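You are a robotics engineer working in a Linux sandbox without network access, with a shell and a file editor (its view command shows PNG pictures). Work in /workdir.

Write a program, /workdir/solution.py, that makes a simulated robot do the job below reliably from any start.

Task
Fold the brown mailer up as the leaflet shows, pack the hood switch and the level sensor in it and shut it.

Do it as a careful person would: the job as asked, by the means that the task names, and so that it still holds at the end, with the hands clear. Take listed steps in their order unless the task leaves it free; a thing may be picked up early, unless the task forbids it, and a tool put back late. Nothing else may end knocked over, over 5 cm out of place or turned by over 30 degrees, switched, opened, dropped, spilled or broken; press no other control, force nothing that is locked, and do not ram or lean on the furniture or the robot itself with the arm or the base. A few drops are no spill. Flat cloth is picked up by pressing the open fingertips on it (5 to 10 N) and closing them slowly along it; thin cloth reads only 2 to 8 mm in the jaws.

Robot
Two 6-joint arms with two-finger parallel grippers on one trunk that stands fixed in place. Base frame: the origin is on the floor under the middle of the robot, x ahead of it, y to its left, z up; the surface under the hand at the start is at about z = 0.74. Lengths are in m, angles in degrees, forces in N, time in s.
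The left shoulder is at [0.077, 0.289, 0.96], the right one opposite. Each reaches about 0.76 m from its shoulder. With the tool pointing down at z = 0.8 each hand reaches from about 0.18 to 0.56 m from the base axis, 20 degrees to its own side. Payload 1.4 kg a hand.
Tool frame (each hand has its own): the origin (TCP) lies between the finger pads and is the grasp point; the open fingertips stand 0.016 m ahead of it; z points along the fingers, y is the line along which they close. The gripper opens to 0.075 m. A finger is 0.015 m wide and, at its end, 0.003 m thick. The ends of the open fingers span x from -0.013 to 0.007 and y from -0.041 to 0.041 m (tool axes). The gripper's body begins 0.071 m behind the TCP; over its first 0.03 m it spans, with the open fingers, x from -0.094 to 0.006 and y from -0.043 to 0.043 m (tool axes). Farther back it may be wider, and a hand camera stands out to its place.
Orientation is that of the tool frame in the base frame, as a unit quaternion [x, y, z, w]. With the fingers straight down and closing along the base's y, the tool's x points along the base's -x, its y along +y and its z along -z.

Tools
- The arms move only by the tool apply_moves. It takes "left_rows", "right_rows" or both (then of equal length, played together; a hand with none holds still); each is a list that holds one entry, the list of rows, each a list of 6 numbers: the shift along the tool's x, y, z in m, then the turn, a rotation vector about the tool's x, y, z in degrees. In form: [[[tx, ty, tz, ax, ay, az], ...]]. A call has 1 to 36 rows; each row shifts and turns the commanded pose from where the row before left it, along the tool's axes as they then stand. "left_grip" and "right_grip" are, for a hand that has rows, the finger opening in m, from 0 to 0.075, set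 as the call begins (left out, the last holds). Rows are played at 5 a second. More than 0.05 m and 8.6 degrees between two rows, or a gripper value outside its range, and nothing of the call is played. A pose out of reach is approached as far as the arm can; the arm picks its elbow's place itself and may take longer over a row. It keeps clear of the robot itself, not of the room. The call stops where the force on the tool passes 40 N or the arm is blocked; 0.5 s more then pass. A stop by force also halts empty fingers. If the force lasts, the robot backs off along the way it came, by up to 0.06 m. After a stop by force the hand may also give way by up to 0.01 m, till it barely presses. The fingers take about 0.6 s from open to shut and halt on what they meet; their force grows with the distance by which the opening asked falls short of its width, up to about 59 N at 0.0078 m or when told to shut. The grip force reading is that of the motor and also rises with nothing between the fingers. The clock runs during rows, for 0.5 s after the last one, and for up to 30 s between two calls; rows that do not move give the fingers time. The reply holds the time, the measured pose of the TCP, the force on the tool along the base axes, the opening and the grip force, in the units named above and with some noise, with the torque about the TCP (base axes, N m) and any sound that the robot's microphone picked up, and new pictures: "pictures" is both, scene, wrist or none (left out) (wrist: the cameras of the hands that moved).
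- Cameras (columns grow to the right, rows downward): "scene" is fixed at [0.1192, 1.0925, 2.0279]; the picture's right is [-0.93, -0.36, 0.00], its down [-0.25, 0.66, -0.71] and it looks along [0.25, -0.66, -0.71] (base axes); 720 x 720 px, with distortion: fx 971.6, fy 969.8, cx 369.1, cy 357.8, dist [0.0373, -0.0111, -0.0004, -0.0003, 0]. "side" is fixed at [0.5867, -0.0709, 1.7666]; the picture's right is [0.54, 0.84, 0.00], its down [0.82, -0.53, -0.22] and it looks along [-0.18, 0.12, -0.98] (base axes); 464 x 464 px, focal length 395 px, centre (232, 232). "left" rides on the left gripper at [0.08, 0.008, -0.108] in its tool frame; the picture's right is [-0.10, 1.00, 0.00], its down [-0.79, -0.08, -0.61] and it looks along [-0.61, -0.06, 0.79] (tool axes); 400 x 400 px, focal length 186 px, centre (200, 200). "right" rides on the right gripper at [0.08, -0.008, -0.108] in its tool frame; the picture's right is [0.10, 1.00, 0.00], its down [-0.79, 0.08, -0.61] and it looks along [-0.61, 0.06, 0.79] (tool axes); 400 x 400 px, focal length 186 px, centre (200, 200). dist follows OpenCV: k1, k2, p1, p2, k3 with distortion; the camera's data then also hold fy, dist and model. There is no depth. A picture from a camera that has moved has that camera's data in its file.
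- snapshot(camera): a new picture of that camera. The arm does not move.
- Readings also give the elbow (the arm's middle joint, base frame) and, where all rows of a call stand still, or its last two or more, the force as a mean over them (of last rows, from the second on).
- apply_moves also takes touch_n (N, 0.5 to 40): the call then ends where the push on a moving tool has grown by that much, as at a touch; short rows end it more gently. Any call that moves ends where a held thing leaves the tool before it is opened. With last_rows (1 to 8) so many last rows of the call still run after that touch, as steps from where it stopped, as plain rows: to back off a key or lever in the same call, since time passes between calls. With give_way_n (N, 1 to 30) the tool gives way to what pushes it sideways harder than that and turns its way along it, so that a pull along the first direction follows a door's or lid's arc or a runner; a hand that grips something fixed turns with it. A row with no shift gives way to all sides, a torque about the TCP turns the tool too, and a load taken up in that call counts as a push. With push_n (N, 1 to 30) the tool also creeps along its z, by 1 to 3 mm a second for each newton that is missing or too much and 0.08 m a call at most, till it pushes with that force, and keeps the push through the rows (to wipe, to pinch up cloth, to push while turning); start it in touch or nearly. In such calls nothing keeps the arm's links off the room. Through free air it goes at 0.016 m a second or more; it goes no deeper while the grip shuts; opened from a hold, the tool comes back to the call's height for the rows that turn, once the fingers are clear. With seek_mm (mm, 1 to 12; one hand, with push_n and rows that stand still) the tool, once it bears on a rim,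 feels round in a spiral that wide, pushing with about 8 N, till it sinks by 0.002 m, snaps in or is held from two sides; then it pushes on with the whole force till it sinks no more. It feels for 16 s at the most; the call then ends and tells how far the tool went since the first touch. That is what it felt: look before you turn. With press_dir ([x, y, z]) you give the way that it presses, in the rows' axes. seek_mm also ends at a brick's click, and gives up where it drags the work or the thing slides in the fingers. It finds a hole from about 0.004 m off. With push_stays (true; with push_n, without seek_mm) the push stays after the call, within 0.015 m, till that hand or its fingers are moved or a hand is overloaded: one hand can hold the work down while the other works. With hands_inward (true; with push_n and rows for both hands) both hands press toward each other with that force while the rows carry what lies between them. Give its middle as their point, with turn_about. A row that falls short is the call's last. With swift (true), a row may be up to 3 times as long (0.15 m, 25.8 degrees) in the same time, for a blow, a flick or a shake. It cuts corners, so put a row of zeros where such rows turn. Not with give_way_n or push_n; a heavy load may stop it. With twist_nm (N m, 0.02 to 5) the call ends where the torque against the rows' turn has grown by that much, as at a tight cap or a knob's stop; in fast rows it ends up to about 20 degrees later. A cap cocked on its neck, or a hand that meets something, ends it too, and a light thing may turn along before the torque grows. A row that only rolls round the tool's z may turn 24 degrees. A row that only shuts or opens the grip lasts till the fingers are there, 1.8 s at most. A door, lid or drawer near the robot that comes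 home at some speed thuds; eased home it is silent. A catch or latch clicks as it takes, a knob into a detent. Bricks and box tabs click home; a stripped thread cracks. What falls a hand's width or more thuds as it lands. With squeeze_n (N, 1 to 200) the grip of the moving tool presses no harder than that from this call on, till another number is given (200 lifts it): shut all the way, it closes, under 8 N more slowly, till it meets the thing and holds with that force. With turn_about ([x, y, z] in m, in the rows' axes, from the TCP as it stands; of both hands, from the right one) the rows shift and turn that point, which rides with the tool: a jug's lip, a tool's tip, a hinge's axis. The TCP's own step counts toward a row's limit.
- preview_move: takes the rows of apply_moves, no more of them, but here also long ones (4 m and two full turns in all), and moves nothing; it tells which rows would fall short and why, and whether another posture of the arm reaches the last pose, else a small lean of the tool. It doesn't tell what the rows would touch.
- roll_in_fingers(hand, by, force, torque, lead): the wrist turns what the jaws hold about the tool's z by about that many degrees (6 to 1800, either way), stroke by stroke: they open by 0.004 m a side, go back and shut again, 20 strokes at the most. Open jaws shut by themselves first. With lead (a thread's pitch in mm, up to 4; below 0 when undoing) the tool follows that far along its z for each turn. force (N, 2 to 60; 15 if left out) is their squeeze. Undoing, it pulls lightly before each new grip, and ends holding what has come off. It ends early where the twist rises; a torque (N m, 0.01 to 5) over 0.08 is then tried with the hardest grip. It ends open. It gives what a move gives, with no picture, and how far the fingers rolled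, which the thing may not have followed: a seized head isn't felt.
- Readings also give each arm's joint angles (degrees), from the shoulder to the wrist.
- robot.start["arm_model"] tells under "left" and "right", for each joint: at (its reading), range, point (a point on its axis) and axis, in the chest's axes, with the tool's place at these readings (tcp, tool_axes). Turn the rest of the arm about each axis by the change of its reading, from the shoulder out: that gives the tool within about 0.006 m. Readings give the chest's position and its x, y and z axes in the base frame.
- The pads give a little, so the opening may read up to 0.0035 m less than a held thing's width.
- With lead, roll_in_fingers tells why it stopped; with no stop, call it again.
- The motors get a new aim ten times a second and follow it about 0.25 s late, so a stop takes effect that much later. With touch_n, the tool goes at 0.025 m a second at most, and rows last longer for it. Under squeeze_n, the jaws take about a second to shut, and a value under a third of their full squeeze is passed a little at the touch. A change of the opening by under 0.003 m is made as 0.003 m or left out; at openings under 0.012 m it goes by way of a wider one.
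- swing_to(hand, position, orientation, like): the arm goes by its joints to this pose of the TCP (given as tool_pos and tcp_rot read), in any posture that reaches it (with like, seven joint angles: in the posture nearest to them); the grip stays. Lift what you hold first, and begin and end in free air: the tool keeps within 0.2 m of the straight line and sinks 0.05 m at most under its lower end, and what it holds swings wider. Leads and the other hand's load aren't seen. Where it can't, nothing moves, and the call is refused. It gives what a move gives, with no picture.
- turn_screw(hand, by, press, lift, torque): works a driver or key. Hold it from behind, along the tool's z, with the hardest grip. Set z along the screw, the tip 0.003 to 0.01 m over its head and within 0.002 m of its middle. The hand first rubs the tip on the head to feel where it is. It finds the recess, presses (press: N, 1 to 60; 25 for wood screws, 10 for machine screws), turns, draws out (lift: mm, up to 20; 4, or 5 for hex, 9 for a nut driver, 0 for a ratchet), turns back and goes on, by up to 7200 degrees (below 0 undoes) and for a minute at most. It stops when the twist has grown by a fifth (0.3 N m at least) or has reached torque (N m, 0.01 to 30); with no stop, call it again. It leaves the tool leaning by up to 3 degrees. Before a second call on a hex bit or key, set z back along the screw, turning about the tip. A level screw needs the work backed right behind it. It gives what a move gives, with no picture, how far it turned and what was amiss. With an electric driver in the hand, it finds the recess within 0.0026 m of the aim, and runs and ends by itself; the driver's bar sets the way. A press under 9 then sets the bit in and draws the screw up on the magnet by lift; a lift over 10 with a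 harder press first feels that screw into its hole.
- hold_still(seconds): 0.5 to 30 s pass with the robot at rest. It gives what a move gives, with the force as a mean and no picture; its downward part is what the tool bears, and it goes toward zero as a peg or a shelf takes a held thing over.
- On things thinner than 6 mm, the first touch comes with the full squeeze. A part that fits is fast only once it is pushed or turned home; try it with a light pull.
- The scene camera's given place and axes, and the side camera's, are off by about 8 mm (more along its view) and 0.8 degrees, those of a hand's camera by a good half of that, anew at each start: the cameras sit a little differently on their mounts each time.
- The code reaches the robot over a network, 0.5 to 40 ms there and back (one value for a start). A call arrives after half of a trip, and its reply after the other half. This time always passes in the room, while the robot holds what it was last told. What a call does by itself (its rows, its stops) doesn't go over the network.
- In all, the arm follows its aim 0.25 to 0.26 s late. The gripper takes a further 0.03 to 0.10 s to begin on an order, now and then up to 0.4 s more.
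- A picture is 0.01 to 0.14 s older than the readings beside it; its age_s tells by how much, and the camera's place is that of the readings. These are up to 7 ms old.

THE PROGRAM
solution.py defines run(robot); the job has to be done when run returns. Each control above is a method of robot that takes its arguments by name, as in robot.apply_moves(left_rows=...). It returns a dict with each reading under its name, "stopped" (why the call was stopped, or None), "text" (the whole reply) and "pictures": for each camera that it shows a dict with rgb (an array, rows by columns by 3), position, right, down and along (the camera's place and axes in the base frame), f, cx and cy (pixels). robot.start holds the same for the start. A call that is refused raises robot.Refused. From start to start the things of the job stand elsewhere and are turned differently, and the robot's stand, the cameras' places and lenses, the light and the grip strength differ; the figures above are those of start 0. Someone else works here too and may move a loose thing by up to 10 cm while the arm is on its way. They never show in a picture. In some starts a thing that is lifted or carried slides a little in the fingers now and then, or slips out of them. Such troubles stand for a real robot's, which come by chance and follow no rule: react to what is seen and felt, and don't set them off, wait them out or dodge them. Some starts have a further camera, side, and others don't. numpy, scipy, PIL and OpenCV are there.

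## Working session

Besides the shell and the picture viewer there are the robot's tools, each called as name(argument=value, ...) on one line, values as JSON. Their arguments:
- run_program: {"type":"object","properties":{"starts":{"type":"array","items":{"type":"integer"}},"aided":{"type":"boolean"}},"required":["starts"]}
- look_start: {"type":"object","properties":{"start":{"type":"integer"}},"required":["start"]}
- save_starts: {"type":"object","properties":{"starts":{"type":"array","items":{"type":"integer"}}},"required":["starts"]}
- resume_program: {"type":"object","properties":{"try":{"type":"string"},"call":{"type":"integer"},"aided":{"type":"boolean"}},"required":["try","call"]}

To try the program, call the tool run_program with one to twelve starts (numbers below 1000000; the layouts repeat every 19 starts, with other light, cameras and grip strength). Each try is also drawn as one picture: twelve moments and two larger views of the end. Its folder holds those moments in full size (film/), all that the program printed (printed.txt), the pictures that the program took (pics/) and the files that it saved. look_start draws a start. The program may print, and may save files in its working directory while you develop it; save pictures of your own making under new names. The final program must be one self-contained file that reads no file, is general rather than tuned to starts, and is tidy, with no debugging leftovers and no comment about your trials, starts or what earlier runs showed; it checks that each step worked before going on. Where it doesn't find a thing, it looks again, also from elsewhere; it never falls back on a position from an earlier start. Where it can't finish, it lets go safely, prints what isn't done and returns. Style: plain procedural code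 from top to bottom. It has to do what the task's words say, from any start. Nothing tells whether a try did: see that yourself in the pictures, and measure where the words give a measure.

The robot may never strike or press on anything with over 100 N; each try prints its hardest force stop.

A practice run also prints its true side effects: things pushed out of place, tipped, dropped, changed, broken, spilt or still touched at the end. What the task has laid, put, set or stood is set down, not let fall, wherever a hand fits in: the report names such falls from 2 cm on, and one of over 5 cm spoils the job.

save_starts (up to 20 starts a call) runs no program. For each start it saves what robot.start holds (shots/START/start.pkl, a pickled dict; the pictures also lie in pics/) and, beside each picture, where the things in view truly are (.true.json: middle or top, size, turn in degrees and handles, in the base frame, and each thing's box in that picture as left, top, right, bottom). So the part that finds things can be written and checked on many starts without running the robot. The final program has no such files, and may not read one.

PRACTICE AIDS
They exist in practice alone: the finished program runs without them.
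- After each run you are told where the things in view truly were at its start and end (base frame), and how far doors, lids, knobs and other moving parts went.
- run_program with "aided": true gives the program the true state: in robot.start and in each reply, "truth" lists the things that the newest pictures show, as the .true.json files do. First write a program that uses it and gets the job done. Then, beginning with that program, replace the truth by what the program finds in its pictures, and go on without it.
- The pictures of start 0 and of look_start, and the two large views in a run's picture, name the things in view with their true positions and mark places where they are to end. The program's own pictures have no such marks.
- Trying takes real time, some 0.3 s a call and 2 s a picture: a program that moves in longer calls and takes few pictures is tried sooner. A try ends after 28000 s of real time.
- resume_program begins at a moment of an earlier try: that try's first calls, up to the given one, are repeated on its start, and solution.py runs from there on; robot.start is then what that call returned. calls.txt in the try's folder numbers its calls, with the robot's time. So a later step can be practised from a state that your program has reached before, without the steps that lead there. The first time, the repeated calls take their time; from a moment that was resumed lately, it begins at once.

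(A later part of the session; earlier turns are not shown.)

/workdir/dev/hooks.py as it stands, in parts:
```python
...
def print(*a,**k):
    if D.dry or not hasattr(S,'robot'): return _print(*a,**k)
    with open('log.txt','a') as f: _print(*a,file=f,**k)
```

View /workdir/runs/127_start152/film.png

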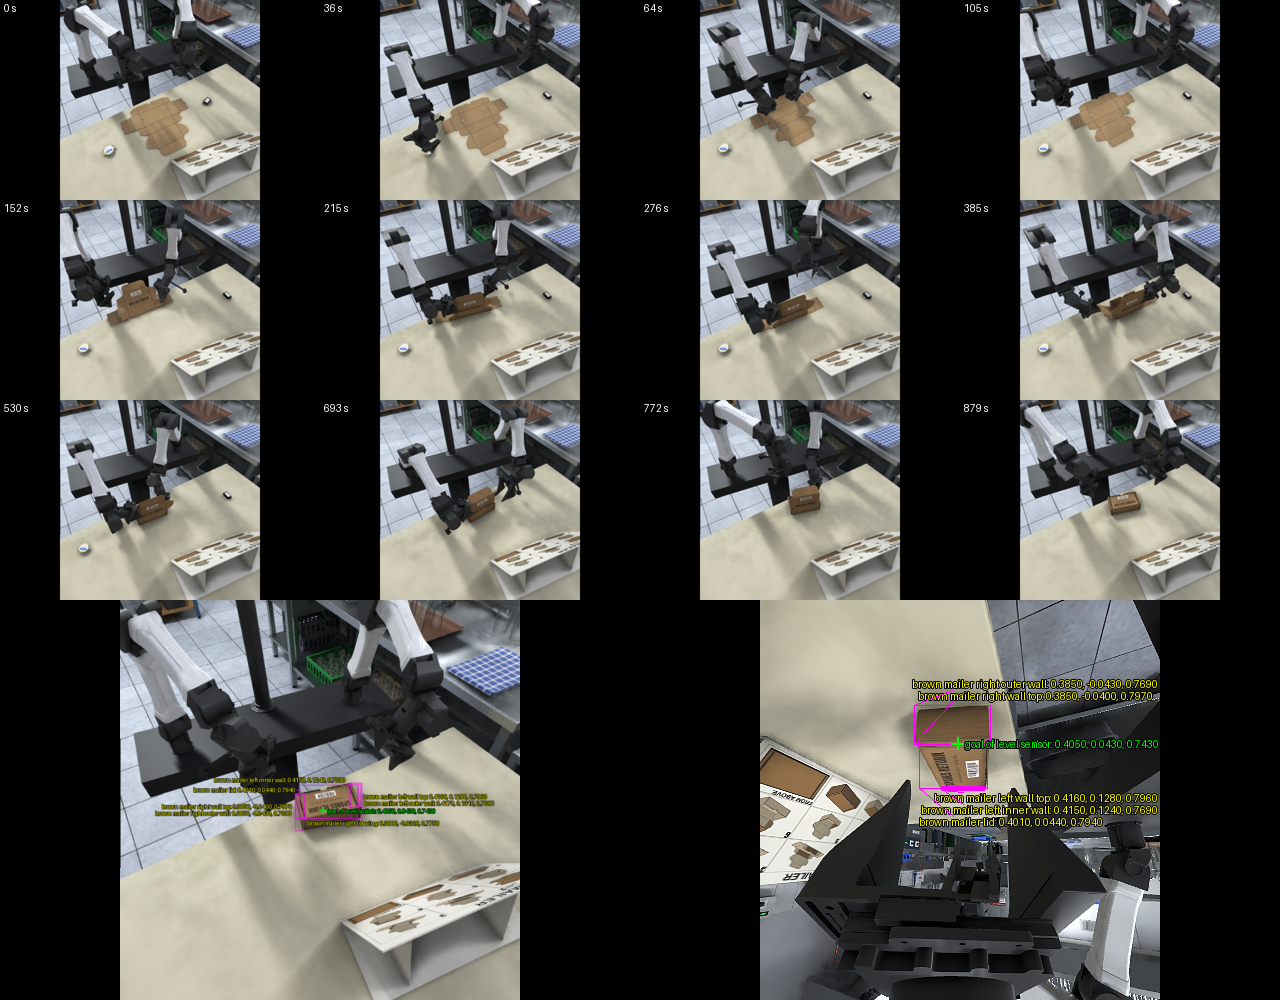

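```bash
cd /workdir; ls runs/127_start152/pics | grep png | tail -75 | tr '\n' ' '; ls runs/127_start152/film; cat dev/sheet.py
```

```text
223_right.png 225_left.png 227_right.png 230_left.png 231_right.png 239_right.png 241_left.png 242_right.png 247_left.png 248_right.png 304_right.png 306_left.png 307_right.png 313_left.png 314_right.png 321_left.png 322_right.png 328_left.png 329_right.png 351_left.png 353_left.png 354_right.png 360_left.png 366_left.png 367_right.png 370_left.png 371_right.png 377_right.png 379_right.png 385_left.png 386_right.png 389_left.png 390_right.png 396_right.png 398_left.png 399_right.png 407_left.png 408_right.png 417_left.png 419_left.png 420_right.png 433_left.png 435_left.png 436_right.png 439_left.png 440_right.png 449_left.png 451_left.png 452_right.png 470_left.png 472_left.png 473_right.png 478_left.png 479_right.png 487_left.png 488_right.png 497_right.png 499_left.png 500_right.png 518_right.png 520_left.png 521_right.png 526_left.png 527_right.png 539_right.png 541_left.png 542_right.png 566_left.png 567_right.png 569_left.png 570_right.png 583_left.png 584_right.png 586_left.png 587_right.png 00_0s.png
01_36s.png
02_64s.png
03_105s.png
04_152s.png
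05_215s.png
06_276s.png
07_385s.png
08_530s.png
09_693s.png
10_772s.png
11_879s.png
import sys
from PIL import Image,ImageDraw
run,out,cols,size=sys.argv[1],sys.argv[2],int(sys.argv[3]),int(sys.argv[4]);names=sys.argv[5:]
W=Image.new('RGB',(cols*size,-(-len(names)//cols)*size))
for i,n in enumerate(names):
    im=Image.open('runs/%s/pics/%s.png'%(run,n)).convert('RGB').resize((size,size),Image.LANCZOS);ImageDraw.Draw(im).text((3,3),n,fill='red');W.paste(im,(i%cols*size,i//cols*size))
W.save(out)
```

```bash
cd /workdir && python dev/sheet.py 127_start152 /tmp/s152.png 4 320 360_left 370_left 377_right 396_right 398_left 399_right 583_left 586_left
```

```text
(no output)
```

View /tmp/s152.png

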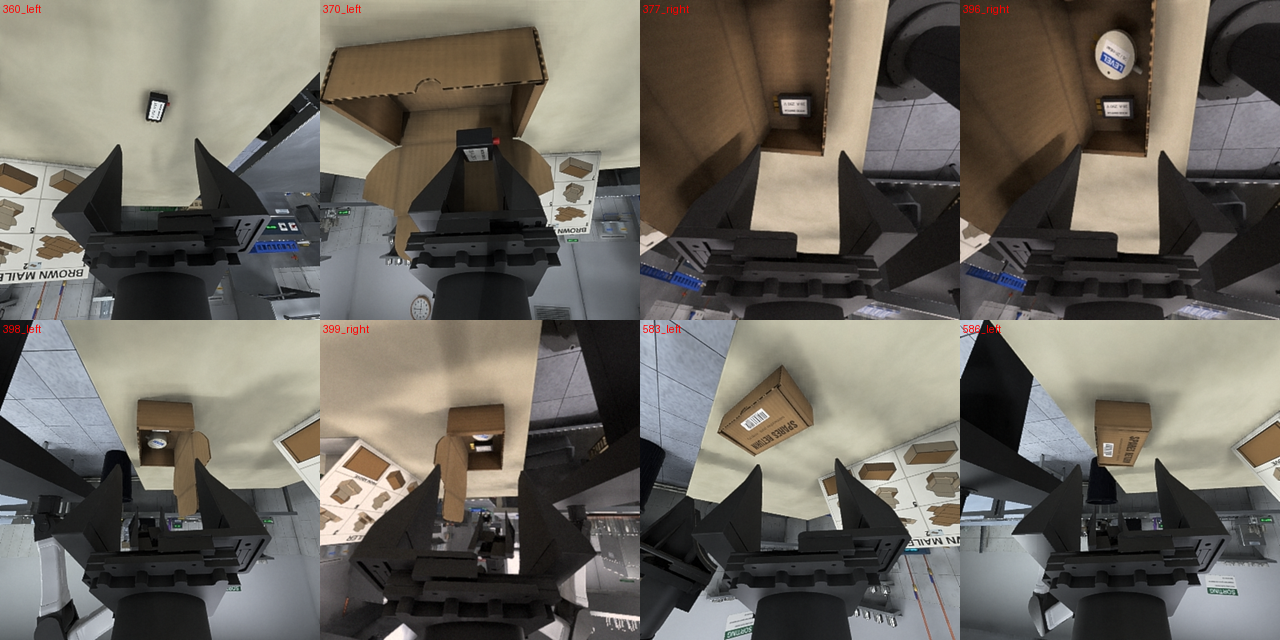

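```bash
cd /workdir && cmp solution.py final_v2.py && python - <<'E'
import ast,re,collections
s=open('solution.py').read();t=ast.parse(s)
loads=collections.Counter(n.id for n in ast.walk(t) if isinstance(n,ast.Name) and isinstance(n.ctx,ast.Load))
for n in t.body:
    if isinstance(n,(ast.FunctionDef,ast.ClassDef)) and not loads[n.name]: print('unused',n.name)
    if isinstance(n,ast.Assign):
        for x in ast.walk(n.targets[0]):
            if isinstance(x,ast.Name) and not loads[x.id]: print('unused',x.id)
    if isinstance(n,(ast.Import,ast.ImportFrom)):
        for a in n.names:
            if not loads[(a.asname or a.name)]: print('unused import',a.name)
for f in ast.walk(t):
    if isinstance(f,ast.FunctionDef):
        l={n.id for n in ast.walk(f) if isinstance(n,ast.Name) and isinstance(n.ctx,ast.Load)}
        st={n.id for n in ast.walk(f) if isinstance(n,ast.Name) and isinstance(n.ctx,ast.Store)}|{a.arg for a in f.args.args}
        if st-l-{'_'}: print(f.name,st-l-{'_'})
names=collections.Counter(n.name for n in t.body if isinstance(n,ast.FunctionDef));print([k for k,v in names.items() if v>1])
E
grep -n -i "truth\|pickle\|open(\|debug\|trial\|start [0-9]\|print(" solution.py; head -40 solution.py
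```

```text
unused run
[]
2084:                print('the %s hand is hindered: %s' % (hand, trouble))
2098:            print('trying again, since', trouble)
2134:        print('The mailer is folded, packed and shut.')
2137:        print('Not done: %s, since %s.' % (', '.join(undone), trouble))
"""Folds the brown mailer, packs the hood switch and the level sensor in it and shuts it.

Lengths are in m and angles in degrees; only joint angles and rotation vectors are in radians.
The mailer's frame lies on the table under the middle of its base, x toward the lid, y to its left.
"""
from types import SimpleNamespace

import cv2
import numpy as np
from scipy.linalg import block_diag
from scipy.spatial.transform import Rotation

X, Y, Z = np.eye(3)
HANDS = ('left', 'right')
SIDE = {'left': 1, 'right': -1}
OTHER = {'left': 'right', 'right': 'left'}
TABLE = 0.74
DOWN = np.diag([-1.0, 1.0, -1.0])
TIP = np.array([0.003, 0, 0.016])
PALM = np.array([0.006, 0, -0.08])

# What is known so far.
# Of the robot: its last reply, and the number of clicks that it has heard.
# Of each arm: its command, load and joints (read, lag, slack), what it holds, and its calibration (errors, offset,
#   stand, and for the camera tips, seat and mount).
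# Of the mailer: its frame M, its hinges' angles, which of these are fixed, and its brown in each camera.
# Of the rest: the table, the leaflet, the pose of each part, and where the packed ones lie.
S = SimpleNamespace()


class Trouble(Exception):
    """A step has gone wrong."""


# ---------------------------------------------------------------- poses

def pose(p=(0, 0, 0), R=np.eye(3)):
    T = np.zeros(np.shape(R)[:-2] + (4, 4))
    T[..., :3, :3], T[..., :3, 3], T[..., 3, 3] = R, p, 1
    return T
```

run_program(starts=[164,165,166,167,168,169,170,174,180,187,190,193])

```text
start 164: the program ran to its end; ended at 1040 s after 679 calls; force stops 0; side effects: none; picture: runs/128_start164/film.png
truly, at the start (base frame, m): brown mailer middle [0.28, 0.053, 0.741], turned -72.0 degrees; hood switch middle [0.344, 0.392, 0.748], turned -66.0 degrees; brown mailer inside top [0.284, 0.054, 0.743], turned -72.0 degrees; level sensor middle [0.397, -0.223, 0.748], turned -98.0 degrees; brown mailer right wall top middle [0.326, -0.087, 0.741], turned to -0.0 degrees (shut 90.0, open 0.0); brown mailer right inner wall middle [0.335, -0.115, 0.741], turned to -0.0 degrees (shut 90.0, open 0.0); brown mailer right outer wall middle [0.317, -0.057, 0.741], turned to -0.0 degrees (shut 90.0, open 0.0); brown mailer left back ear middle [0.319, 0.177, 0.741], turned to 0.0 degrees (shut 90.0, open 0.0); brown mailer right front ear middle [0.242, -0.071, 0.741], turned to -0.0 degrees (shut 90.0, open 0.0); brown mailer left inner wall middle [0.225, 0.221, 0.741], turned to -0.0 degrees (shut 90.0, open 0.0); brown mailer left wall top middle [0.235, 0.193, 0.741], turned to -0.0 degrees (shut 90.0, open 0.0); brown mailer right back ear middle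 [0.385, -0.025, 0.741], turned to 0.0 degrees (shut 90.0, open 0.0); brown mailer left lid wing middle [0.394, 0.192, 0.741], turned to 0.0 degrees (shut 90.0, open 0.0); brown mailer left outer wall middle [0.244, 0.163, 0.741], turned to -0.0 degrees (shut 90.0, open 0.0); brown mailer front wall middle [0.208, 0.029, 0.741], turned to 0.0 degrees (shut 90.0, open 0.0); brown mailer right lid wing middle [0.455, 0.008, 0.741], turned to 0.0 degrees (shut 90.0, open 0.0)
truly, at the end (base frame, m): brown mailer middle [0.396, -0.039, 0.741], turned -78.0 degrees; hood switch middle [0.396, -0.002, 0.751], turned 13.0 degrees; level sensor middle [0.394, -0.067, 0.751], turned -17.0 degrees; brown mailer right wall top middle [0.414, -0.123, 0.796], turned to 94.8 degrees (shut 90.0, open 0.0); brown mailer left wall top middle [0.377, 0.044, 0.797], turned to 89.7 degrees (shut 90.0, open 0.0); brown mailer right outer wall middle [0.414, -0.126, 0.769], turned to 89.5 degrees (shut 90.0, open 0.0); brown mailer right front ear middle [0.386, -0.129, 0.768], turned to 89.4 degrees (shut 90.0, open 0.0); brown mailer left outer wall middle [0.377, 0.047, 0.769], turned to 89.5 degrees (shut 90.0, open 0.0); brown mailer right inner wall middle [0.413, -0.119, 0.769], turned to 84.4 degrees (shut 90.0, open 0.0); brown mailer right lid wing middle [0.412, -0.111, 0.775], turned to 100.1 degrees (shut 90.0, open 0.0); brown mailer left front ear middle [0.35, 0.038, 0.768], turned to 89.4 degrees (shut 90.0, open 0.0); brown mailer left lid wing middle [0.38, 0.036, 0.775], turned to 88.9 degrees (shut 90.0, open 0.0); brown mailer left inner wall middle [0.378, 0.04, 0.77], turned to 89.6 degrees (shut 90.0, open 0.0); brown mailer right back ear middle [0.44, -0.117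, 0.767], turned to 89.6 degrees (shut 90.0, open 0.0); brown mailer left back ear middle [0.404, 0.05, 0.767], turned to 89.4 degrees (shut 90.0, open 0.0); brown mailer lid middle [0.396, -0.039, 0.794], turned to 91.5 degrees (shut 90.0, open 0.0)
truly, parts that move: brown mailer right wall top turns from 90 (shut) to 0 (open) degrees: -0 at the start, -0 to 98.9 on the way, 94.8 at the end; brown mailer right inner wall turns from 90 (shut) to 0 (open) degrees: -0 at the start, -0 to 109.5 on the way, 84.4 at the end; brown mailer right outer wall turns from 90 (shut) to 0 (open) degrees: -0 at the start, -0 to 90.5 on the way, 89.5 at the end; brown mailer left back ear turns from 90 (shut) to 0 (open) degrees: 0 at the start, -31.9 to 172 on the way, 89.4 at the end; brown mailer right front ear turns from 90 (shut) to 0 (open) degrees: -0 at the start, -29 to 150.4 on the way, 89.4 at the end; brown mailer left inner wall turns from 90 (shut) to 0 (open) degrees: -0 at the start, -0 to 110.9 on the way, 89.6 at the end; brown mailer left wall top turns from 90 (shut) to 0 (open) degrees: -0 at the start, -0 to 98.3 on the way, 89.7 at the end; brown mailer right back ear turns from 90 (shut) to 0 (open) degrees: 0 at the start, -27.8 to 172 on the way, 89.6 at the end
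trying again, since the hinge "right wing" stands at only 69 degrees
trying again, since the hinge "right wing" stands at only 80 degrees
trying again, since the hinge "right wing" stands at only 76 degrees
trying again, since the hinge "right wing" stands at only 81 degrees
The mailer is folded, packed and shut.

start 165: the program ran to its end; ended at 817 s after 509 calls; force stops 0; side effects: none; picture: runs/128_start165/film.png
truly, at the start (base frame, m): brown mailer middle [0.34, -0.037, 0.741], turned -93.0 degrees; hood switch middle [0.396, 0.359, 0.748], turned -58.0 degrees; brown mailer inside top [0.344, -0.037, 0.743], turned -93.0 degrees; level sensor middle [0.442, -0.24, 0.748], turned -94.0 degrees; brown mailer right wall top middle [0.332, -0.184, 0.741], turned to -0.0 degrees (shut 90.0, open 0.0); brown mailer right outer wall middle [0.334, -0.153, 0.741], turned to -0.0 degrees (shut 90.0, open 0.0); brown mailer right inner wall middle [0.331, -0.214, 0.741], turned to -0.0 degrees (shut 90.0, open 0.0); brown mailer left wall top middle [0.348, 0.11, 0.741], turned to -0.0 degrees (shut 90.0, open 0.0); brown mailer left inner wall middle [0.349, 0.139, 0.741], turned to -0.0 degrees (shut 90.0, open 0.0); brown mailer left outer wall middle [0.346, 0.079, 0.741], turned to -0.0 degrees (shut 90.0, open 0.0); brown mailer left front ear middle [0.271, 0.073, 0.741], turned to -0.0 degrees (shut 90.0, open 0.0); brown mailer right back ear middle [0.409, -0.147, 0.741], turned to 0.0 degrees (shut 90.0, open 0.0); brown mailer right front ear middle [0.259, -0.139, 0.741], turned to -0.0 degrees (shut 90.0, open 0.0); brown mailer left back ear middle [0.421, 0.065, 0.741], turned to 0.0 degrees (shut 90.0, open 0.0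); brown mailer right lid wing middle [0.486, -0.142, 0.741], turned to 0.0 degrees (shut 90.0, open 0.0); brown mailer back wall middle [0.417, -0.041, 0.741], turned to -0.0 degrees (shut 90.0, open 0.0)
truly, at the end (base frame, m): brown mailer middle [0.394, 0.037, 0.741], turned -103.0 degrees; hood switch middle [0.408, 0.071, 0.751], turned -13.0 degrees; brown mailer inside top [0.398, 0.036, 0.743], turned -103.0 degrees; level sensor middle [0.378, 0.009, 0.751], turned -40.0 degrees; brown mailer left wall top middle [0.414, 0.12, 0.796], turned to 94.8 degrees (shut 90.0, open 0.0); brown mailer right wall top middle [0.374, -0.046, 0.797], turned to 88.9 degrees (shut 90.0, open 0.0); brown mailer left outer wall middle [0.415, 0.123, 0.769], turned to 89.5 degrees (shut 90.0, open 0.0); brown mailer left front ear middle [0.387, 0.126, 0.768], turned to 89.4 degrees (shut 90.0, open 0.0); brown mailer left lid wing middle [0.413, 0.111, 0.775], turned to 91.8 degrees (shut 90.0, open 0.0); brown mailer right outer wall middle [0.373, -0.049, 0.769], turned to 89.5 degrees (shut 90.0, open 0.0); brown mailer left inner wall middle [0.413, 0.116, 0.769], turned to 84.4 degrees (shut 90.0, open 0.0); brown mailer right inner wall middle [0.375, -0.042, 0.77], turned to 90.4 degrees (shut 90.0, open 0.0); brown mailer left back ear middle [0.44, 0.113, 0.767], turned to 89.4 degrees (shut 90.0, open 0.0); brown mailer lid middle [0.395, 0.037, 0.794], turned to 91.4 degrees (shut 90.0, open 0.0); brown mailer tuck flap middle [0.349, 0.048, 0.768], turned to 88.1 degrees (shut 90.0, open 0.0); brown mailer front wall middle [0.346, 0.049, 0.769], turned to 89.3 degrees (shut 90.0, open 0.0)
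truly, parts that move: brown mailer right wall top turns from 90 (shut) to 0 (open) degrees: -0 at the start, -0 to 88.9 on the way, 88.9 at the end; brown mailer right outer wall turns from 90 (shut) to 0 (open) degrees: -0 at the start, -0 to 90.5 on the way, 89.5 at the end; brown mailer right inner wall turns from 90 (shut) to 0 (open) degrees: -0 at the start, -0 to 100.8 on the way, 90.4 at the end; brown mailer left wall top turns from 90 (shut) to 0 (open) degrees: -0 at the start, -0 to 98.5 on the way, 94.8 at the end; brown mailer left inner wall turns from 90 (shut) to 0 (open) degrees: -0 at the start, -0 to 110.1 on the way, 84.4 at the end; brown mailer left outer wall turns from 90 (shut) to 0 (open) degrees: -0 at the start, -0 to 90.5 on the way, 89.5 at the end; brown mailer left front ear turns from 90 (shut) to 0 (open) degrees: -0 at the start, -29.3 to 153 on the way, 89.4 at the end; brown mailer right back ear turns from 90 (shut) to 0 (open) degrees: 0 at the start, -26.8 to 170 on the way, 89.5 at the end
The mailer is folded, packed and shut.

start 166: the program ran to its end; ended at 835 s after 516 calls; force stops 0; side effects: none; picture: runs/128_start166/film.png
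truly, at the start (base frame, m): brown mailer middle [0.397, 0.078, 0.741], turned -122.0 degrees; hood switch middle [0.502, 0.39, 0.748], turned -83.0 degrees; brown mailer inside top [0.4, 0.076, 0.743], turned -122.0 degrees; level sensor middle [0.457, -0.229, 0.748], turned -83.0 degrees; brown mailer left front ear middle [0.389, 0.208, 0.741], turned to -0.0 degrees (shut 90.0, open 0.0); brown mailer left wall top middle [0.474, 0.203, 0.741], turned to -0.0 degrees (shut 90.0, open 0.0); brown mailer left inner wall middle [0.49, 0.229, 0.741], turned to -0.0 degrees (shut 90.0, open 0.0); brown mailer left outer wall middle [0.458, 0.177, 0.741], turned to -0.0 degrees (shut 90.0, open 0.0); brown mailer front wall middle [0.332, 0.118, 0.741], turned to 0.0 degrees (shut 90.0, open 0.0); brown mailer left back ear middle [0.517, 0.129, 0.741], turned to 0.0 degrees (shut 90.0, open 0.0); brown mailer back wall middle [0.462, 0.038, 0.741], turned to -0.0 degrees (shut 90.0, open 0.0); brown mailer right front ear middle [0.277, 0.028, 0.741], turned to -0.0 degrees (shut 90.0, open 0.0); brown mailer left lid wing middle [0.577, 0.081, 0.741], turned to 0.0 degrees (shut 90.0, open 0.0); brown mailer right outer wall middle [0.336, -0.02, 0.741], turned to -0.0 degrees (shut 90.0, open 0.0); brown mailer lid middle [0.526, -0.001, 0.741], turned to -0.0 degrees (shut 90.0, open 0.0); brown mailer right wall top middle [0.32, -0.047, 0.741], turned to -0.0 degrees (shut 90.0, open 0.0)
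truly, at the end (base frame, m): brown mailer middle [0.398, -0.031, 0.741], turned -76.0 degrees; hood switch middle [0.394, 0.005, 0.751], turned 13.0 degrees; brown mailer inside top [0.402, -0.03, 0.743], turned -76.0 degrees; level sensor middle [0.399, -0.059, 0.751], turned -16.0 degrees; brown mailer right wall top middle [0.419, -0.114, 0.796], turned to 94.1 degrees (shut 90.0, open 0.0); brown mailer left wall top middle [0.377, 0.052, 0.797], turned to 90.2 degrees (shut 90.0, open 0.0); brown mailer right outer wall middle [0.419, -0.117, 0.769], turned to 89.5 degrees (shut 90.0, open 0.0); brown mailer left outer wall middle [0.377, 0.055, 0.769], turned to 89.5 degrees (shut 90.0, open 0.0); brown mailer right front ear middle [0.391, -0.12, 0.768], turned to 89.4 degrees (shut 90.0, open 0.0); brown mailer right lid wing middle [0.418, -0.106, 0.774], turned to 89.4 degrees (shut 90.0, open 0.0); brown mailer left front ear middle [0.35, 0.045, 0.768], turned to 89.4 degrees (shut 90.0, open 0.0); brown mailer left lid wing middle [0.38, 0.044, 0.774], turned to 89.9 degrees (shut 90.0, open 0.0); brown mailer right inner wall middle [0.418, -0.11, 0.769], turned to 85.2 degrees (shut 90.0, open 0.0); brown mailer left inner wall middle [0.378, 0.048, 0.77], turned to 89.0 degrees (shut 90.0, open 0.0); brown mailer right back ear middle [0.445, -0.107, 0.767], turned to 89.4 degrees (shut 90.0, open 0.0); brown mailer left back ear middle [0.404, 0.058, 0.767], turned to 89.4 degrees (shut 90.0, open 0.0)
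truly, parts that move: brown mailer left front ear turns from 90 (shut) to 0 (open) degrees: -0 at the start, -27.1 to 154 on the way, 89.4 at the end; brown mailer left wall top turns from 90 (shut) to 0 (open) degrees: -0 at the start, -0 to 98.4 on the way, 90.2 at the end; brown mailer left inner wall turns from 90 (shut) to 0 (open) degrees: -0 at the start, -0 to 105.6 on the way, 89 at the end; brown mailer left outer wall turns from 90 (shut) to 0 (open) degrees: -0 at the start, -0 to 90.5 on the way, 89.5 at the end; brown mailer front wall turns from 90 (shut) to 0 (open) degrees: 0 at the start, 0 to 92.9 on the way, 89.2 at the end; brown mailer left back ear turns from 90 (shut) to 0 (open) degrees: 0 at the start, -27.7 to 169.8 on the way, 89.4 at the end; brown mailer back wall turns from 90 (shut) to 0 (open) degrees: -0 at the start, -0 to 146.8 on the way, 91.3 at the end; brown mailer right front ear turns from 90 (shut) to 0 (open) degrees: -0 at the start, -28.8 to 148.2 on the way, 89.4 at the end
The mailer is folded, packed and shut.

start 167: the program ran to its end; ended at 847 s after 528 calls; force stops 0; side effects: none; picture: runs/128_start167/film.png
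truly, at the start (base frame, m): brown mailer middle [0.297, -0.065, 0.741], turned -112.0 degrees; hood switch middle [0.437, 0.271, 0.748], turned -98.0 degrees; brown mailer inside top [0.301, -0.067, 0.743], turned -112.0 degrees; level sensor middle [0.29, -0.327, 0.748], turned -116.0 degrees; brown mailer right back ear middle [0.326, -0.192, 0.741], turned to 0.0 degrees (shut 90.0, open 0.0); brown mailer left front ear middle [0.268, 0.061, 0.741], turned to -0.0 degrees (shut 90.0, open 0.0); brown mailer right lid wing middle [0.4, -0.213, 0.741], turned to 0.0 degrees (shut 90.0, open 0.0); brown mailer right wall top middle [0.241, -0.201, 0.741], turned to -0.0 degrees (shut 90.0, open 0.0); brown mailer right outer wall middle [0.253, -0.172, 0.741], turned to -0.0 degrees (shut 90.0, open 0.0); brown mailer right inner wall middle [0.23, -0.229, 0.741], turned to -0.0 degrees (shut 90.0, open 0.0); brown mailer left outer wall middle [0.341, 0.042, 0.741], turned to -0.0 degrees (shut 90.0, open 0.0); brown mailer left wall top middle [0.353, 0.071, 0.741], turned to -0.0 degrees (shut 90.0, open 0.0); brown mailer left inner wall middle [0.365, 0.098, 0.741], turned to -0.0 degrees (shut 90.0, open 0.0); brown mailer front wall middle [0.227, -0.036, 0.741], turned to 0.0 degrees (shut 90.0, open 0.0); brown mailer back wall middle [0.368, -0.094, 0.741], turned to -0.0 degrees (shut 90.0, open 0.0); brown mailer lid middle [0.437, -0.123, 0.741], turned to -0.0 degrees (shut 90.0, open 0.0)
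truly, at the end (base frame, m): brown mailer middle [0.399, 0.021, 0.742], turned -106.0 degrees; hood switch middle [0.412, 0.06, 0.751], turned -17.0 degrees; brown mailer inside top [0.402, 0.02, 0.743], turned -106.0 degrees; level sensor middle [0.393, -0.004, 0.752], turned -165.0 degrees; brown mailer left wall top middle [0.421, 0.103, 0.796], turned to 94.9 degrees (shut 90.0, open 0.0); brown mailer right wall top middle [0.376, -0.061, 0.796], turned to 91.1 degrees (shut 90.0, open 0.0); brown mailer left outer wall middle [0.422, 0.106, 0.769], turned to 89.5 degrees (shut 90.0, open 0.0); brown mailer left front ear middle [0.394, 0.111, 0.768], turned to 89.4 degrees (shut 90.0, open 0.0); brown mailer right outer wall middle [0.375, -0.064, 0.769], turned to 89.5 degrees (shut 90.0, open 0.0); brown mailer left lid wing middle [0.42, 0.095, 0.775], turned to 89.5 degrees (shut 90.0, open 0.0); brown mailer right front ear middle [0.349, -0.053, 0.768], turned to 89.4 degrees (shut 90.0, open 0.0); brown mailer left inner wall middle [0.42, 0.1, 0.769], turned to 84.3 degrees (shut 90.0, open 0.0); brown mailer right inner wall middle [0.377, -0.057, 0.77], turned to 88.2 degrees (shut 90.0, open 0.0); brown mailer left back ear middle [0.448, 0.096, 0.767], turned to 89.4 degrees (shut 90.0, open 0.0); brown mailer right back ear middle [0.402, -0.068, 0.767], turned to 89.4 degrees (shut 90.0, open 0.0); brown mailer lid middle [0.399, 0.021, 0.794], turned to 91.4 degrees (shut 90.0, open 0.0)
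truly, parts that move: brown mailer right back ear turns from 90 (shut) to 0 (open) degrees: 0 at the start, -31.5 to 171 on the way, 89.4 at the end; brown mailer left front ear turns from 90 (shut) to 0 (open) degrees: -0 at the start, -29.1 to 151.6 on the way, 89.4 at the end; brown mailer right lid wing turns from 90 (shut) to 0 (open) degrees: 0 at the start, -1.5 to 164 on the way, 90.5 at the end; brown mailer right wall top turns from 90 (shut) to 0 (open) degrees: -0 at the start, -0 to 98.4 on the way, 91.1 at the end; brown mailer right outer wall turns from 90 (shut) to 0 (open) degrees: -0 at the start, -0 to 90.6 on the way, 89.5 at the end; brown mailer right inner wall turns from 90 (shut) to 0 (open) degrees: -0 at the start, -0 to 111.6 on the way, 88.2 at the end; brown mailer left outer wall turns from 90 (shut) to 0 (open) degrees: -0 at the start, -0 to 90.5 on the way, 89.5 at the end; brown mailer left wall top turns from 90 (shut) to 0 (open) degrees: -0 at the start, -0 to 98.6 on the way, 94.9 at the end
The mailer is folded, packed and shut.

start 168: the program ran to its end; ended at 973 s after 636 calls; force stops 0; side effects: none; picture: runs/128_start168/film.png
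truly, at the start (base frame, m): brown mailer middle [0.26, 0.023, 0.741], turned -101.0 degrees; hood switch middle [0.403, 0.282, 0.748], turned -93.0 degrees; brown mailer inside top [0.264, 0.023, 0.743], turned -101.0 degrees; level sensor middle [0.275, -0.333, 0.748], turned -116.0 degrees; brown mailer left outer wall middle [0.282, 0.137, 0.741], turned to -0.0 degrees (shut 90.0, open 0.0); brown mailer left back ear middle [0.353, 0.114, 0.741], turned to 0.0 degrees (shut 90.0, open 0.0); brown mailer left wall top middle [0.287, 0.168, 0.741], turned to -0.0 degrees (shut 90.0, open 0.0); brown mailer left inner wall middle [0.293, 0.197, 0.741], turned to -0.0 degrees (shut 90.0, open 0.0); brown mailer left front ear middle [0.206, 0.142, 0.741], turned to -0.0 degrees (shut 90.0, open 0.0); brown mailer back wall middle [0.335, 0.009, 0.741], turned to -0.0 degrees (shut 90.0, open 0.0); brown mailer left lid wing middle [0.427, 0.09, 0.741], turned to 0.0 degrees (shut 90.0, open 0.0); brown mailer right back ear middle [0.314, -0.095, 0.741], turned to 0.0 degrees (shut 90.0, open 0.0); brown mailer right wall top middle [0.233, -0.121, 0.741], turned to -0.0 degrees (shut 90.0, open 0.0); brown mailer right inner wall middle [0.227, -0.15, 0.741], turned to -0.0 degrees (shut 90.0, open 0.0); brown mailer right outer wall middle [0.238, -0.09, 0.741], turned to -0.0 degrees (shut 90.0, open 0.0); brown mailer front wall middle [0.185, 0.038, 0.741], turned to 0.0 degrees (shut 90.0, open 0.0)
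truly, at the end (base frame, m): brown mailer middle [0.41, 0.041, 0.741], turned -87.0 degrees; hood switch middle [0.408, 0.068, 0.751], turned -176.0 degrees; brown mailer inside top [0.414, 0.041, 0.743], turned -87.0 degrees; brown mailer left wall top middle [0.406, 0.126, 0.796], turned to 94.1 degrees (shut 90.0, open 0.0); brown mailer right wall top middle [0.414, -0.045, 0.796], turned to 93.9 degrees (shut 90.0, open 0.0); brown mailer left outer wall middle [0.406, 0.129, 0.769], turned to 89.5 degrees (shut 90.0, open 0.0); brown mailer right outer wall middle [0.414, -0.048, 0.769], turned to 89.5 degrees (shut 90.0, open 0.0); brown mailer left front ear middle [0.378, 0.124, 0.768], turned to 89.4 degrees (shut 90.0, open 0.0); brown mailer left lid wing middle [0.407, 0.117, 0.775], turned to 90.1 degrees (shut 90.0, open 0.0); brown mailer right front ear middle [0.386, -0.046, 0.768], turned to 89.4 degrees (shut 90.0, open 0.0); brown mailer left inner wall middle [0.406, 0.122, 0.769], turned to 85.2 degrees (shut 90.0, open 0.0); brown mailer right lid wing middle [0.415, -0.034, 0.775], turned to 95.3 degrees (shut 90.0, open 0.0); brown mailer right inner wall middle [0.414, -0.041, 0.769], turned to 85.4 degrees (shut 90.0, open 0.0); brown mailer left back ear middle [0.433, 0.127, 0.767], turned to 89.4 degrees (shut 90.0, open 0.0); brown mailer right back ear middle [0.441, -0.043, 0.767], turned to 89.7 degrees (shut 90.0, open 0.0); brown mailer lid middle [0.41, 0.041, 0.794], turned to 91.5 degrees (shut 90.0, open 0.0)
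truly, parts that move: brown mailer left outer wall turns from 90 (shut) to 0 (open) degrees: -0 at the start, -0 to 90.5 on the way, 89.5 at the end; brown mailer left back ear turns from 90 (shut) to 0 (open) degrees: 0 at the start, -27.9 to 172 on the way, 89.4 at the end; brown mailer left wall top turns from 90 (shut) to 0 (open) degrees: -0 at the start, -0 to 94.1 on the way, 94.1 at the end; brown mailer left inner wall turns from 90 (shut) to 0 (open) degrees: -0 at the start, -0 to 111 on the way, 85.2 at the end; brown mailer left front ear turns from 90 (shut) to 0 (open) degrees: -0 at the start, -27.9 to 158.3 on the way, 89.4 at the end; brown mailer back wall turns from 90 (shut) to 0 (open) degrees: -0 at the start, -0 to 146.9 on the way, 91.1 at the end; brown mailer left lid wing turns from 90 (shut) to 0 (open) degrees: 0 at the start, -1.2 to 166.4 on the way, 90.1 at the end; brown mailer right back ear turns from 90 (shut) to 0 (open) degrees: 0 at the start, -26.4 to 172 on the way, 89.7 at the end
trying again, since the hinge "right wing" stands at only 84 degrees
trying again, since the hinge "right wing" stands at only 76 degrees
trying again, since the hinge "right wing" stands at only 77 degrees
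The mailer is folded, packed and shut.

start 169: the program ran to its end; ended at 836 s after 523 calls; force stops 0; side effects: none; picture: runs/128_start169/film.png
truly, at the start (base frame, m): brown mailer middle [0.246, 0.059, 0.741], turned -80.0 degrees; hood switch middle [0.269, 0.34, 0.748], turned -92.0 degrees; brown mailer inside top [0.25, 0.059, 0.743], turned -80.0 degrees; level sensor middle [0.395, -0.221, 0.748], turned -101.0 degrees; brown mailer right outer wall middle [0.266, -0.056, 0.741], turned to -0.0 degrees (shut 90.0, open 0.0); brown mailer right wall top middle [0.271, -0.086, 0.741], turned to -0.0 degrees (shut 90.0, open 0.0); brown mailer right back ear middle [0.338, -0.033, 0.741], turned to 0.0 degrees (shut 90.0, open 0.0); brown mailer right front ear middle [0.19, -0.059, 0.741], turned to -0.0 degrees (shut 90.0, open 0.0); brown mailer right inner wall middle [0.277, -0.116, 0.741], turned to -0.0 degrees (shut 90.0, open 0.0); brown mailer left lid wing middle [0.379, 0.18, 0.741], turned to 0.0 degrees (shut 90.0, open 0.0); brown mailer left back ear middle [0.302, 0.176, 0.741], turned to 0.0 degrees (shut 90.0, open 0.0); brown mailer back wall middle [0.322, 0.072, 0.741], turned to -0.0 degrees (shut 90.0, open 0.0); brown mailer front wall middle [0.171, 0.045, 0.741], turned to 0.0 degrees (shut 90.0, open 0.0); brown mailer left inner wall middle [0.216, 0.233, 0.741], turned to -0.0 degrees (shut 90.0, open 0.0); brown mailer right lid wing middle [0.412, -0.011, 0.741], turned to 0.0 degrees (shut 90.0, open 0.0); brown mailer left wall top middle [0.221, 0.203, 0.741], turned to -0.0 degrees (shut 90.0, open 0.0)
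truly, at the end (base frame, m): brown mailer middle [0.407, -0.073, 0.741], turned -94.0 degrees; hood switch middle [0.403, -0.04, 0.751], turned 178.0 degrees; brown mailer inside top [0.411, -0.073, 0.743], turned -94.0 degrees; level sensor middle [0.4, -0.1, 0.751], turned -33.0 degrees; brown mailer right wall top middle [0.402, -0.158, 0.796], turned to 94.0 degrees (shut 90.0, open 0.0); brown mailer left wall top middle [0.413, 0.012, 0.796], turned to 94.0 degrees (shut 90.0, open 0.0); brown mailer right lid wing middle [0.402, -0.15, 0.777], turned to 88.7 degrees (shut 90.0, open 0.0); brown mailer right outer wall middle [0.402, -0.161, 0.769], turned to 89.5 degrees (shut 90.0, open 0.0); brown mailer left lid wing middle [0.412, 0.005, 0.777], turned to 88.7 degrees (shut 90.0, open 0.0); brown mailer left outer wall middle [0.413, 0.016, 0.769], turned to 89.5 degrees (shut 90.0, open 0.0); brown mailer right front ear middle [0.374, -0.156, 0.768], turned to 89.4 degrees (shut 90.0, open 0.0); brown mailer left front ear middle [0.385, 0.014, 0.768], turned to 89.4 degrees (shut 90.0, open 0.0); brown mailer right inner wall middle [0.402, -0.154, 0.769], turned to 85.3 degrees (shut 90.0, open 0.0); brown mailer left inner wall middle [0.413, 0.009, 0.769], turned to 85.2 degrees (shut 90.0, open 0.0); brown mailer left back ear middle [0.44, 0.011, 0.767], turned to 89.5 degrees (shut 90.0, open 0.0); brown mailer lid middle [0.408, -0.073, 0.797], turned to 88.4 degrees (shut 90.0, open 0.0)
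truly, parts that move: brown mailer right outer wall turns from 90 (shut) to 0 (open) degrees: -0 at the start, -0 to 90.5 on the way, 89.5 at the end; brown mailer right wall top turns from 90 (shut) to 0 (open) degrees: -0 at the start, -0 to 98.4 on the way, 94 at the end; brown mailer right back ear turns from 90 (shut) to 0 (open) degrees: 0 at the start, -29.9 to 171.6 on the way, 89.4 at the end; brown mailer right front ear turns from 90 (shut) to 0 (open) degrees: -0 at the start, -26.8 to 161.3 on the way, 89.4 at the end; brown mailer right inner wall turns from 90 (shut) to 0 (open) degrees: -0 at the start, -0 to 104.7 on the way, 85.3 at the end; brown mailer left lid wing turns from 90 (shut) to 0 (open) degrees: 0 at the start, -29.3 to 162 on the way, 88.7 at the end; brown mailer left back ear turns from 90 (shut) to 0 (open) degrees: 0 at the start, -27.1 to 171.1 on the way, 89.5 at the end; brown mailer back wall turns from 90 (shut) to 0 (open) degrees: -0 at the start, -0 to 147.3 on the way, 91.2 at the end
trying again, since the hinge "left wing" stands at only 84 degrees
The mailer is folded, packed and shut.

start 170: the program ran to its end; ended at 908 s after 572 calls; force stops 0; side effects: none; picture: runs/128_start170/film.png
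truly, at the start (base frame, m): brown mailer middle [0.273, -0.097, 0.741], turned -49.0 degrees; hood switch middle [0.312, 0.273, 0.748], turned -56.0 degrees; brown mailer inside top [0.276, -0.095, 0.743], turned -49.0 degrees; level sensor middle [0.406, -0.36, 0.748], turned -89.0 degrees; brown mailer right wall top middle [0.369, -0.208, 0.741], turned to -0.0 degrees (shut 90.0, open 0.0); brown mailer right inner wall middle [0.389, -0.231, 0.741], turned to -0.0 degrees (shut 90.0, open 0.0); brown mailer left lid wing middle [0.325, 0.075, 0.741], turned to 0.0 degrees (shut 90.0, open 0.0); brown mailer right outer wall middle [0.349, -0.185, 0.741], turned to -0.0 degrees (shut 90.0, open 0.0); brown mailer right front ear middle [0.286, -0.227, 0.741], turned to -0.0 degrees (shut 90.0, open 0.0); brown mailer left back ear middle [0.261, 0.032, 0.741], turned to 0.0 degrees (shut 90.0, open 0.0); brown mailer lid middle [0.388, 0.002, 0.741], turned to -0.0 degrees (shut 90.0, open 0.0); brown mailer right back ear middle [0.399, -0.128, 0.741], turned to 0.0 degrees (shut 90.0, open 0.0); brown mailer back wall middle [0.331, -0.047, 0.741], turned to -0.0 degrees (shut 90.0, open 0.0); brown mailer tuck flap middle [0.442, 0.048, 0.741], turned to -0.0 degrees (shut 90.0, open 0.0); brown mailer left outer wall middle [0.197, -0.009, 0.741], turned to -0.0 degrees (shut 90.0, open 0.0); brown mailer left wall top middle [0.177, 0.014, 0.741], turned to -0.0 degrees (shut 90.0, open 0.0)
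truly, at the end (base frame, m): brown mailer middle [0.392, 0.025, 0.741], turned -103.0 degrees; hood switch middle [0.405, 0.06, 0.751], turned -13.0 degrees; brown mailer inside top [0.396, 0.024, 0.743], turned -103.0 degrees; level sensor middle [0.383, -0.004, 0.751], turned -42.0 degrees; brown mailer left wall top middle [0.411, 0.108, 0.796], turned to 94.8 degrees (shut 90.0, open 0.0); brown mailer right wall top middle [0.373, -0.058, 0.797], turned to 88.2 degrees (shut 90.0, open 0.0); brown mailer left outer wall middle [0.411, 0.112, 0.769], turned to 89.5 degrees (shut 90.0, open 0.0); brown mailer right outer wall middle [0.373, -0.061, 0.769], turned to 89.5 degrees (shut 90.0, open 0.0); brown mailer left lid wing middle [0.41, 0.1, 0.775], turned to 91.6 degrees (shut 90.0, open 0.0); brown mailer right front ear middle [0.346, -0.052, 0.768], turned to 89.4 degrees (shut 90.0, open 0.0); brown mailer right lid wing middle [0.376, -0.05, 0.775], turned to 90.2 degrees (shut 90.0, open 0.0); brown mailer left inner wall middle [0.41, 0.105, 0.769], turned to 84.4 degrees (shut 90.0, open 0.0); brown mailer right inner wall middle [0.374, -0.054, 0.77], turned to 91.1 degrees (shut 90.0, open 0.0); brown mailer left back ear middle [0.437, 0.102, 0.767], turned to 89.4 degrees (shut 90.0, open 0.0); brown mailer right back ear middle [0.4, -0.064, 0.767], turned to 89.4 degrees (shut 90.0, open 0.0); brown mailer lid middle [0.393, 0.025, 0.794], turned to 91.4 degrees (shut 90.0, open 0.0)
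truly, parts that move: brown mailer right wall top turns from 90 (shut) to 0 (open) degrees: -0 at the start, -0 to 98.5 on the way, 88.2 at the end; brown mailer right inner wall turns from 90 (shut) to 0 (open) degrees: -0 at the start, -0 to 105.4 on the way, 91.1 at the end; brown mailer left lid wing turns from 90 (shut) to 0 (open) degrees: 0 at the start, -27.8 to 166.2 on the way, 91.6 at the end; brown mailer right outer wall turns from 90 (shut) to 0 (open) degrees: -0 at the start, -0 to 90.5 on the way, 89.5 at the end; brown mailer right front ear turns from 90 (shut) to 0 (open) degrees: -0 at the start, -27.1 to 155 on the way, 89.4 at the end; brown mailer left back ear turns from 90 (shut) to 0 (open) degrees: 0 at the start, -25.2 to 172 on the way, 89.4 at the end; brown mailer lid turns from 90 (shut) to 0 (open) degrees: -0 at the start, -3.6 to 91.5 on the way, 91.4 at the end; brown mailer right back ear turns from 90 (shut) to 0 (open) degrees: 0 at the start, -27 to 170.4 on the way, 89.4 at the end
trying again, since the hinge "left wing" stands at only 76 degrees
The mailer is folded, packed and shut.

start 174: the program ran to its end; ended at 824 s after 510 calls; force stops 0; side effects: none; picture: runs/128_start174/film.png
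truly, at the start (base frame, m): brown mailer middle [0.43, 0.027, 0.741], turned -111.0 degrees; hood switch middle [0.494, 0.356, 0.748], turned -81.0 degrees; brown mailer inside top [0.434, 0.026, 0.743], turned -111.0 degrees; level sensor middle [0.462, -0.303, 0.748], turned -89.0 degrees; brown mailer left front ear middle [0.399, 0.153, 0.741], turned to -0.0 degrees (shut 90.0, open 0.0); brown mailer right front ear middle [0.322, -0.044, 0.741], turned to -0.0 degrees (shut 90.0, open 0.0); brown mailer right inner wall middle [0.366, -0.137, 0.741], turned to -0.0 degrees (shut 90.0, open 0.0); brown mailer right wall top middle [0.377, -0.11, 0.741], turned to -0.0 degrees (shut 90.0, open 0.0); brown mailer right outer wall middle [0.388, -0.081, 0.741], turned to -0.0 degrees (shut 90.0, open 0.0); brown mailer front wall middle [0.36, 0.055, 0.741], turned to 0.0 degrees (shut 90.0, open 0.0); brown mailer left outer wall middle [0.473, 0.135, 0.741], turned to -0.0 degrees (shut 90.0, open 0.0); brown mailer left wall top middle [0.484, 0.164, 0.741], turned to -0.0 degrees (shut 90.0, open 0.0); brown mailer left inner wall middle [0.495, 0.192, 0.741], turned to -0.0 degrees (shut 90.0, open 0.0); brown mailer right back ear middle [0.462, -0.099, 0.741], turned to 0.0 degrees (shut 90.0, open 0.0); brown mailer left back ear middle [0.539, 0.099, 0.741], turned to 0.0 degrees (shut 90.0, open 0.0); brown mailer back wall middle [0.502, -0.001, 0.741], turned to -0.0 degrees (shut 90.0, open 0.0)
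truly, at the end (base frame, m): brown mailer middle [0.396, -0.042, 0.742], turned -80.0 degrees; level sensor middle [0.396, -0.073, 0.752], turned -18.0 degrees; brown mailer right wall top middle [0.411, -0.126, 0.796], turned to 94.9 degrees (shut 90.0, open 0.0); brown mailer left wall top middle [0.38, 0.042, 0.797], turned to 87.8 degrees (shut 90.0, open 0.0); brown mailer right outer wall middle [0.412, -0.129, 0.769], turned to 89.5 degrees (shut 90.0, open 0.0); brown mailer right lid wing middle [0.411, -0.118, 0.775], turned to 89.1 degrees (shut 90.0, open 0.0); brown mailer left outer wall middle [0.38, 0.045, 0.769], turned to 89.5 degrees (shut 90.0, open 0.0); brown mailer left front ear middle [0.352, 0.037, 0.768], turned to 89.4 degrees (shut 90.0, open 0.0); brown mailer right inner wall middle [0.41, -0.122, 0.769], turned to 84.3 degrees (shut 90.0, open 0.0); brown mailer left lid wing middle [0.383, 0.035, 0.775], turned to 88.9 degrees (shut 90.0, open 0.0); brown mailer left inner wall middle [0.381, 0.038, 0.77], turned to 91.5 degrees (shut 90.0, open 0.0); brown mailer right back ear middle [0.438, -0.121, 0.767], turned to 89.4 degrees (shut 90.0, open 0.0); brown mailer left back ear middle [0.407, 0.047, 0.767], turned to 89.4 degrees (shut 90.0, open 0.0); brown mailer lid middle [0.396, -0.042, 0.794], turned to 91.4 degrees (shut 90.0, open 0.0); brown mailer tuck flap middle [0.35, -0.05, 0.768], turned to 88.1 degrees (shut 90.0, open 0.0); brown mailer front wall middle [0.347, -0.051, 0.769], turned to 89.3 degrees (shut 90.0, open 0.0)
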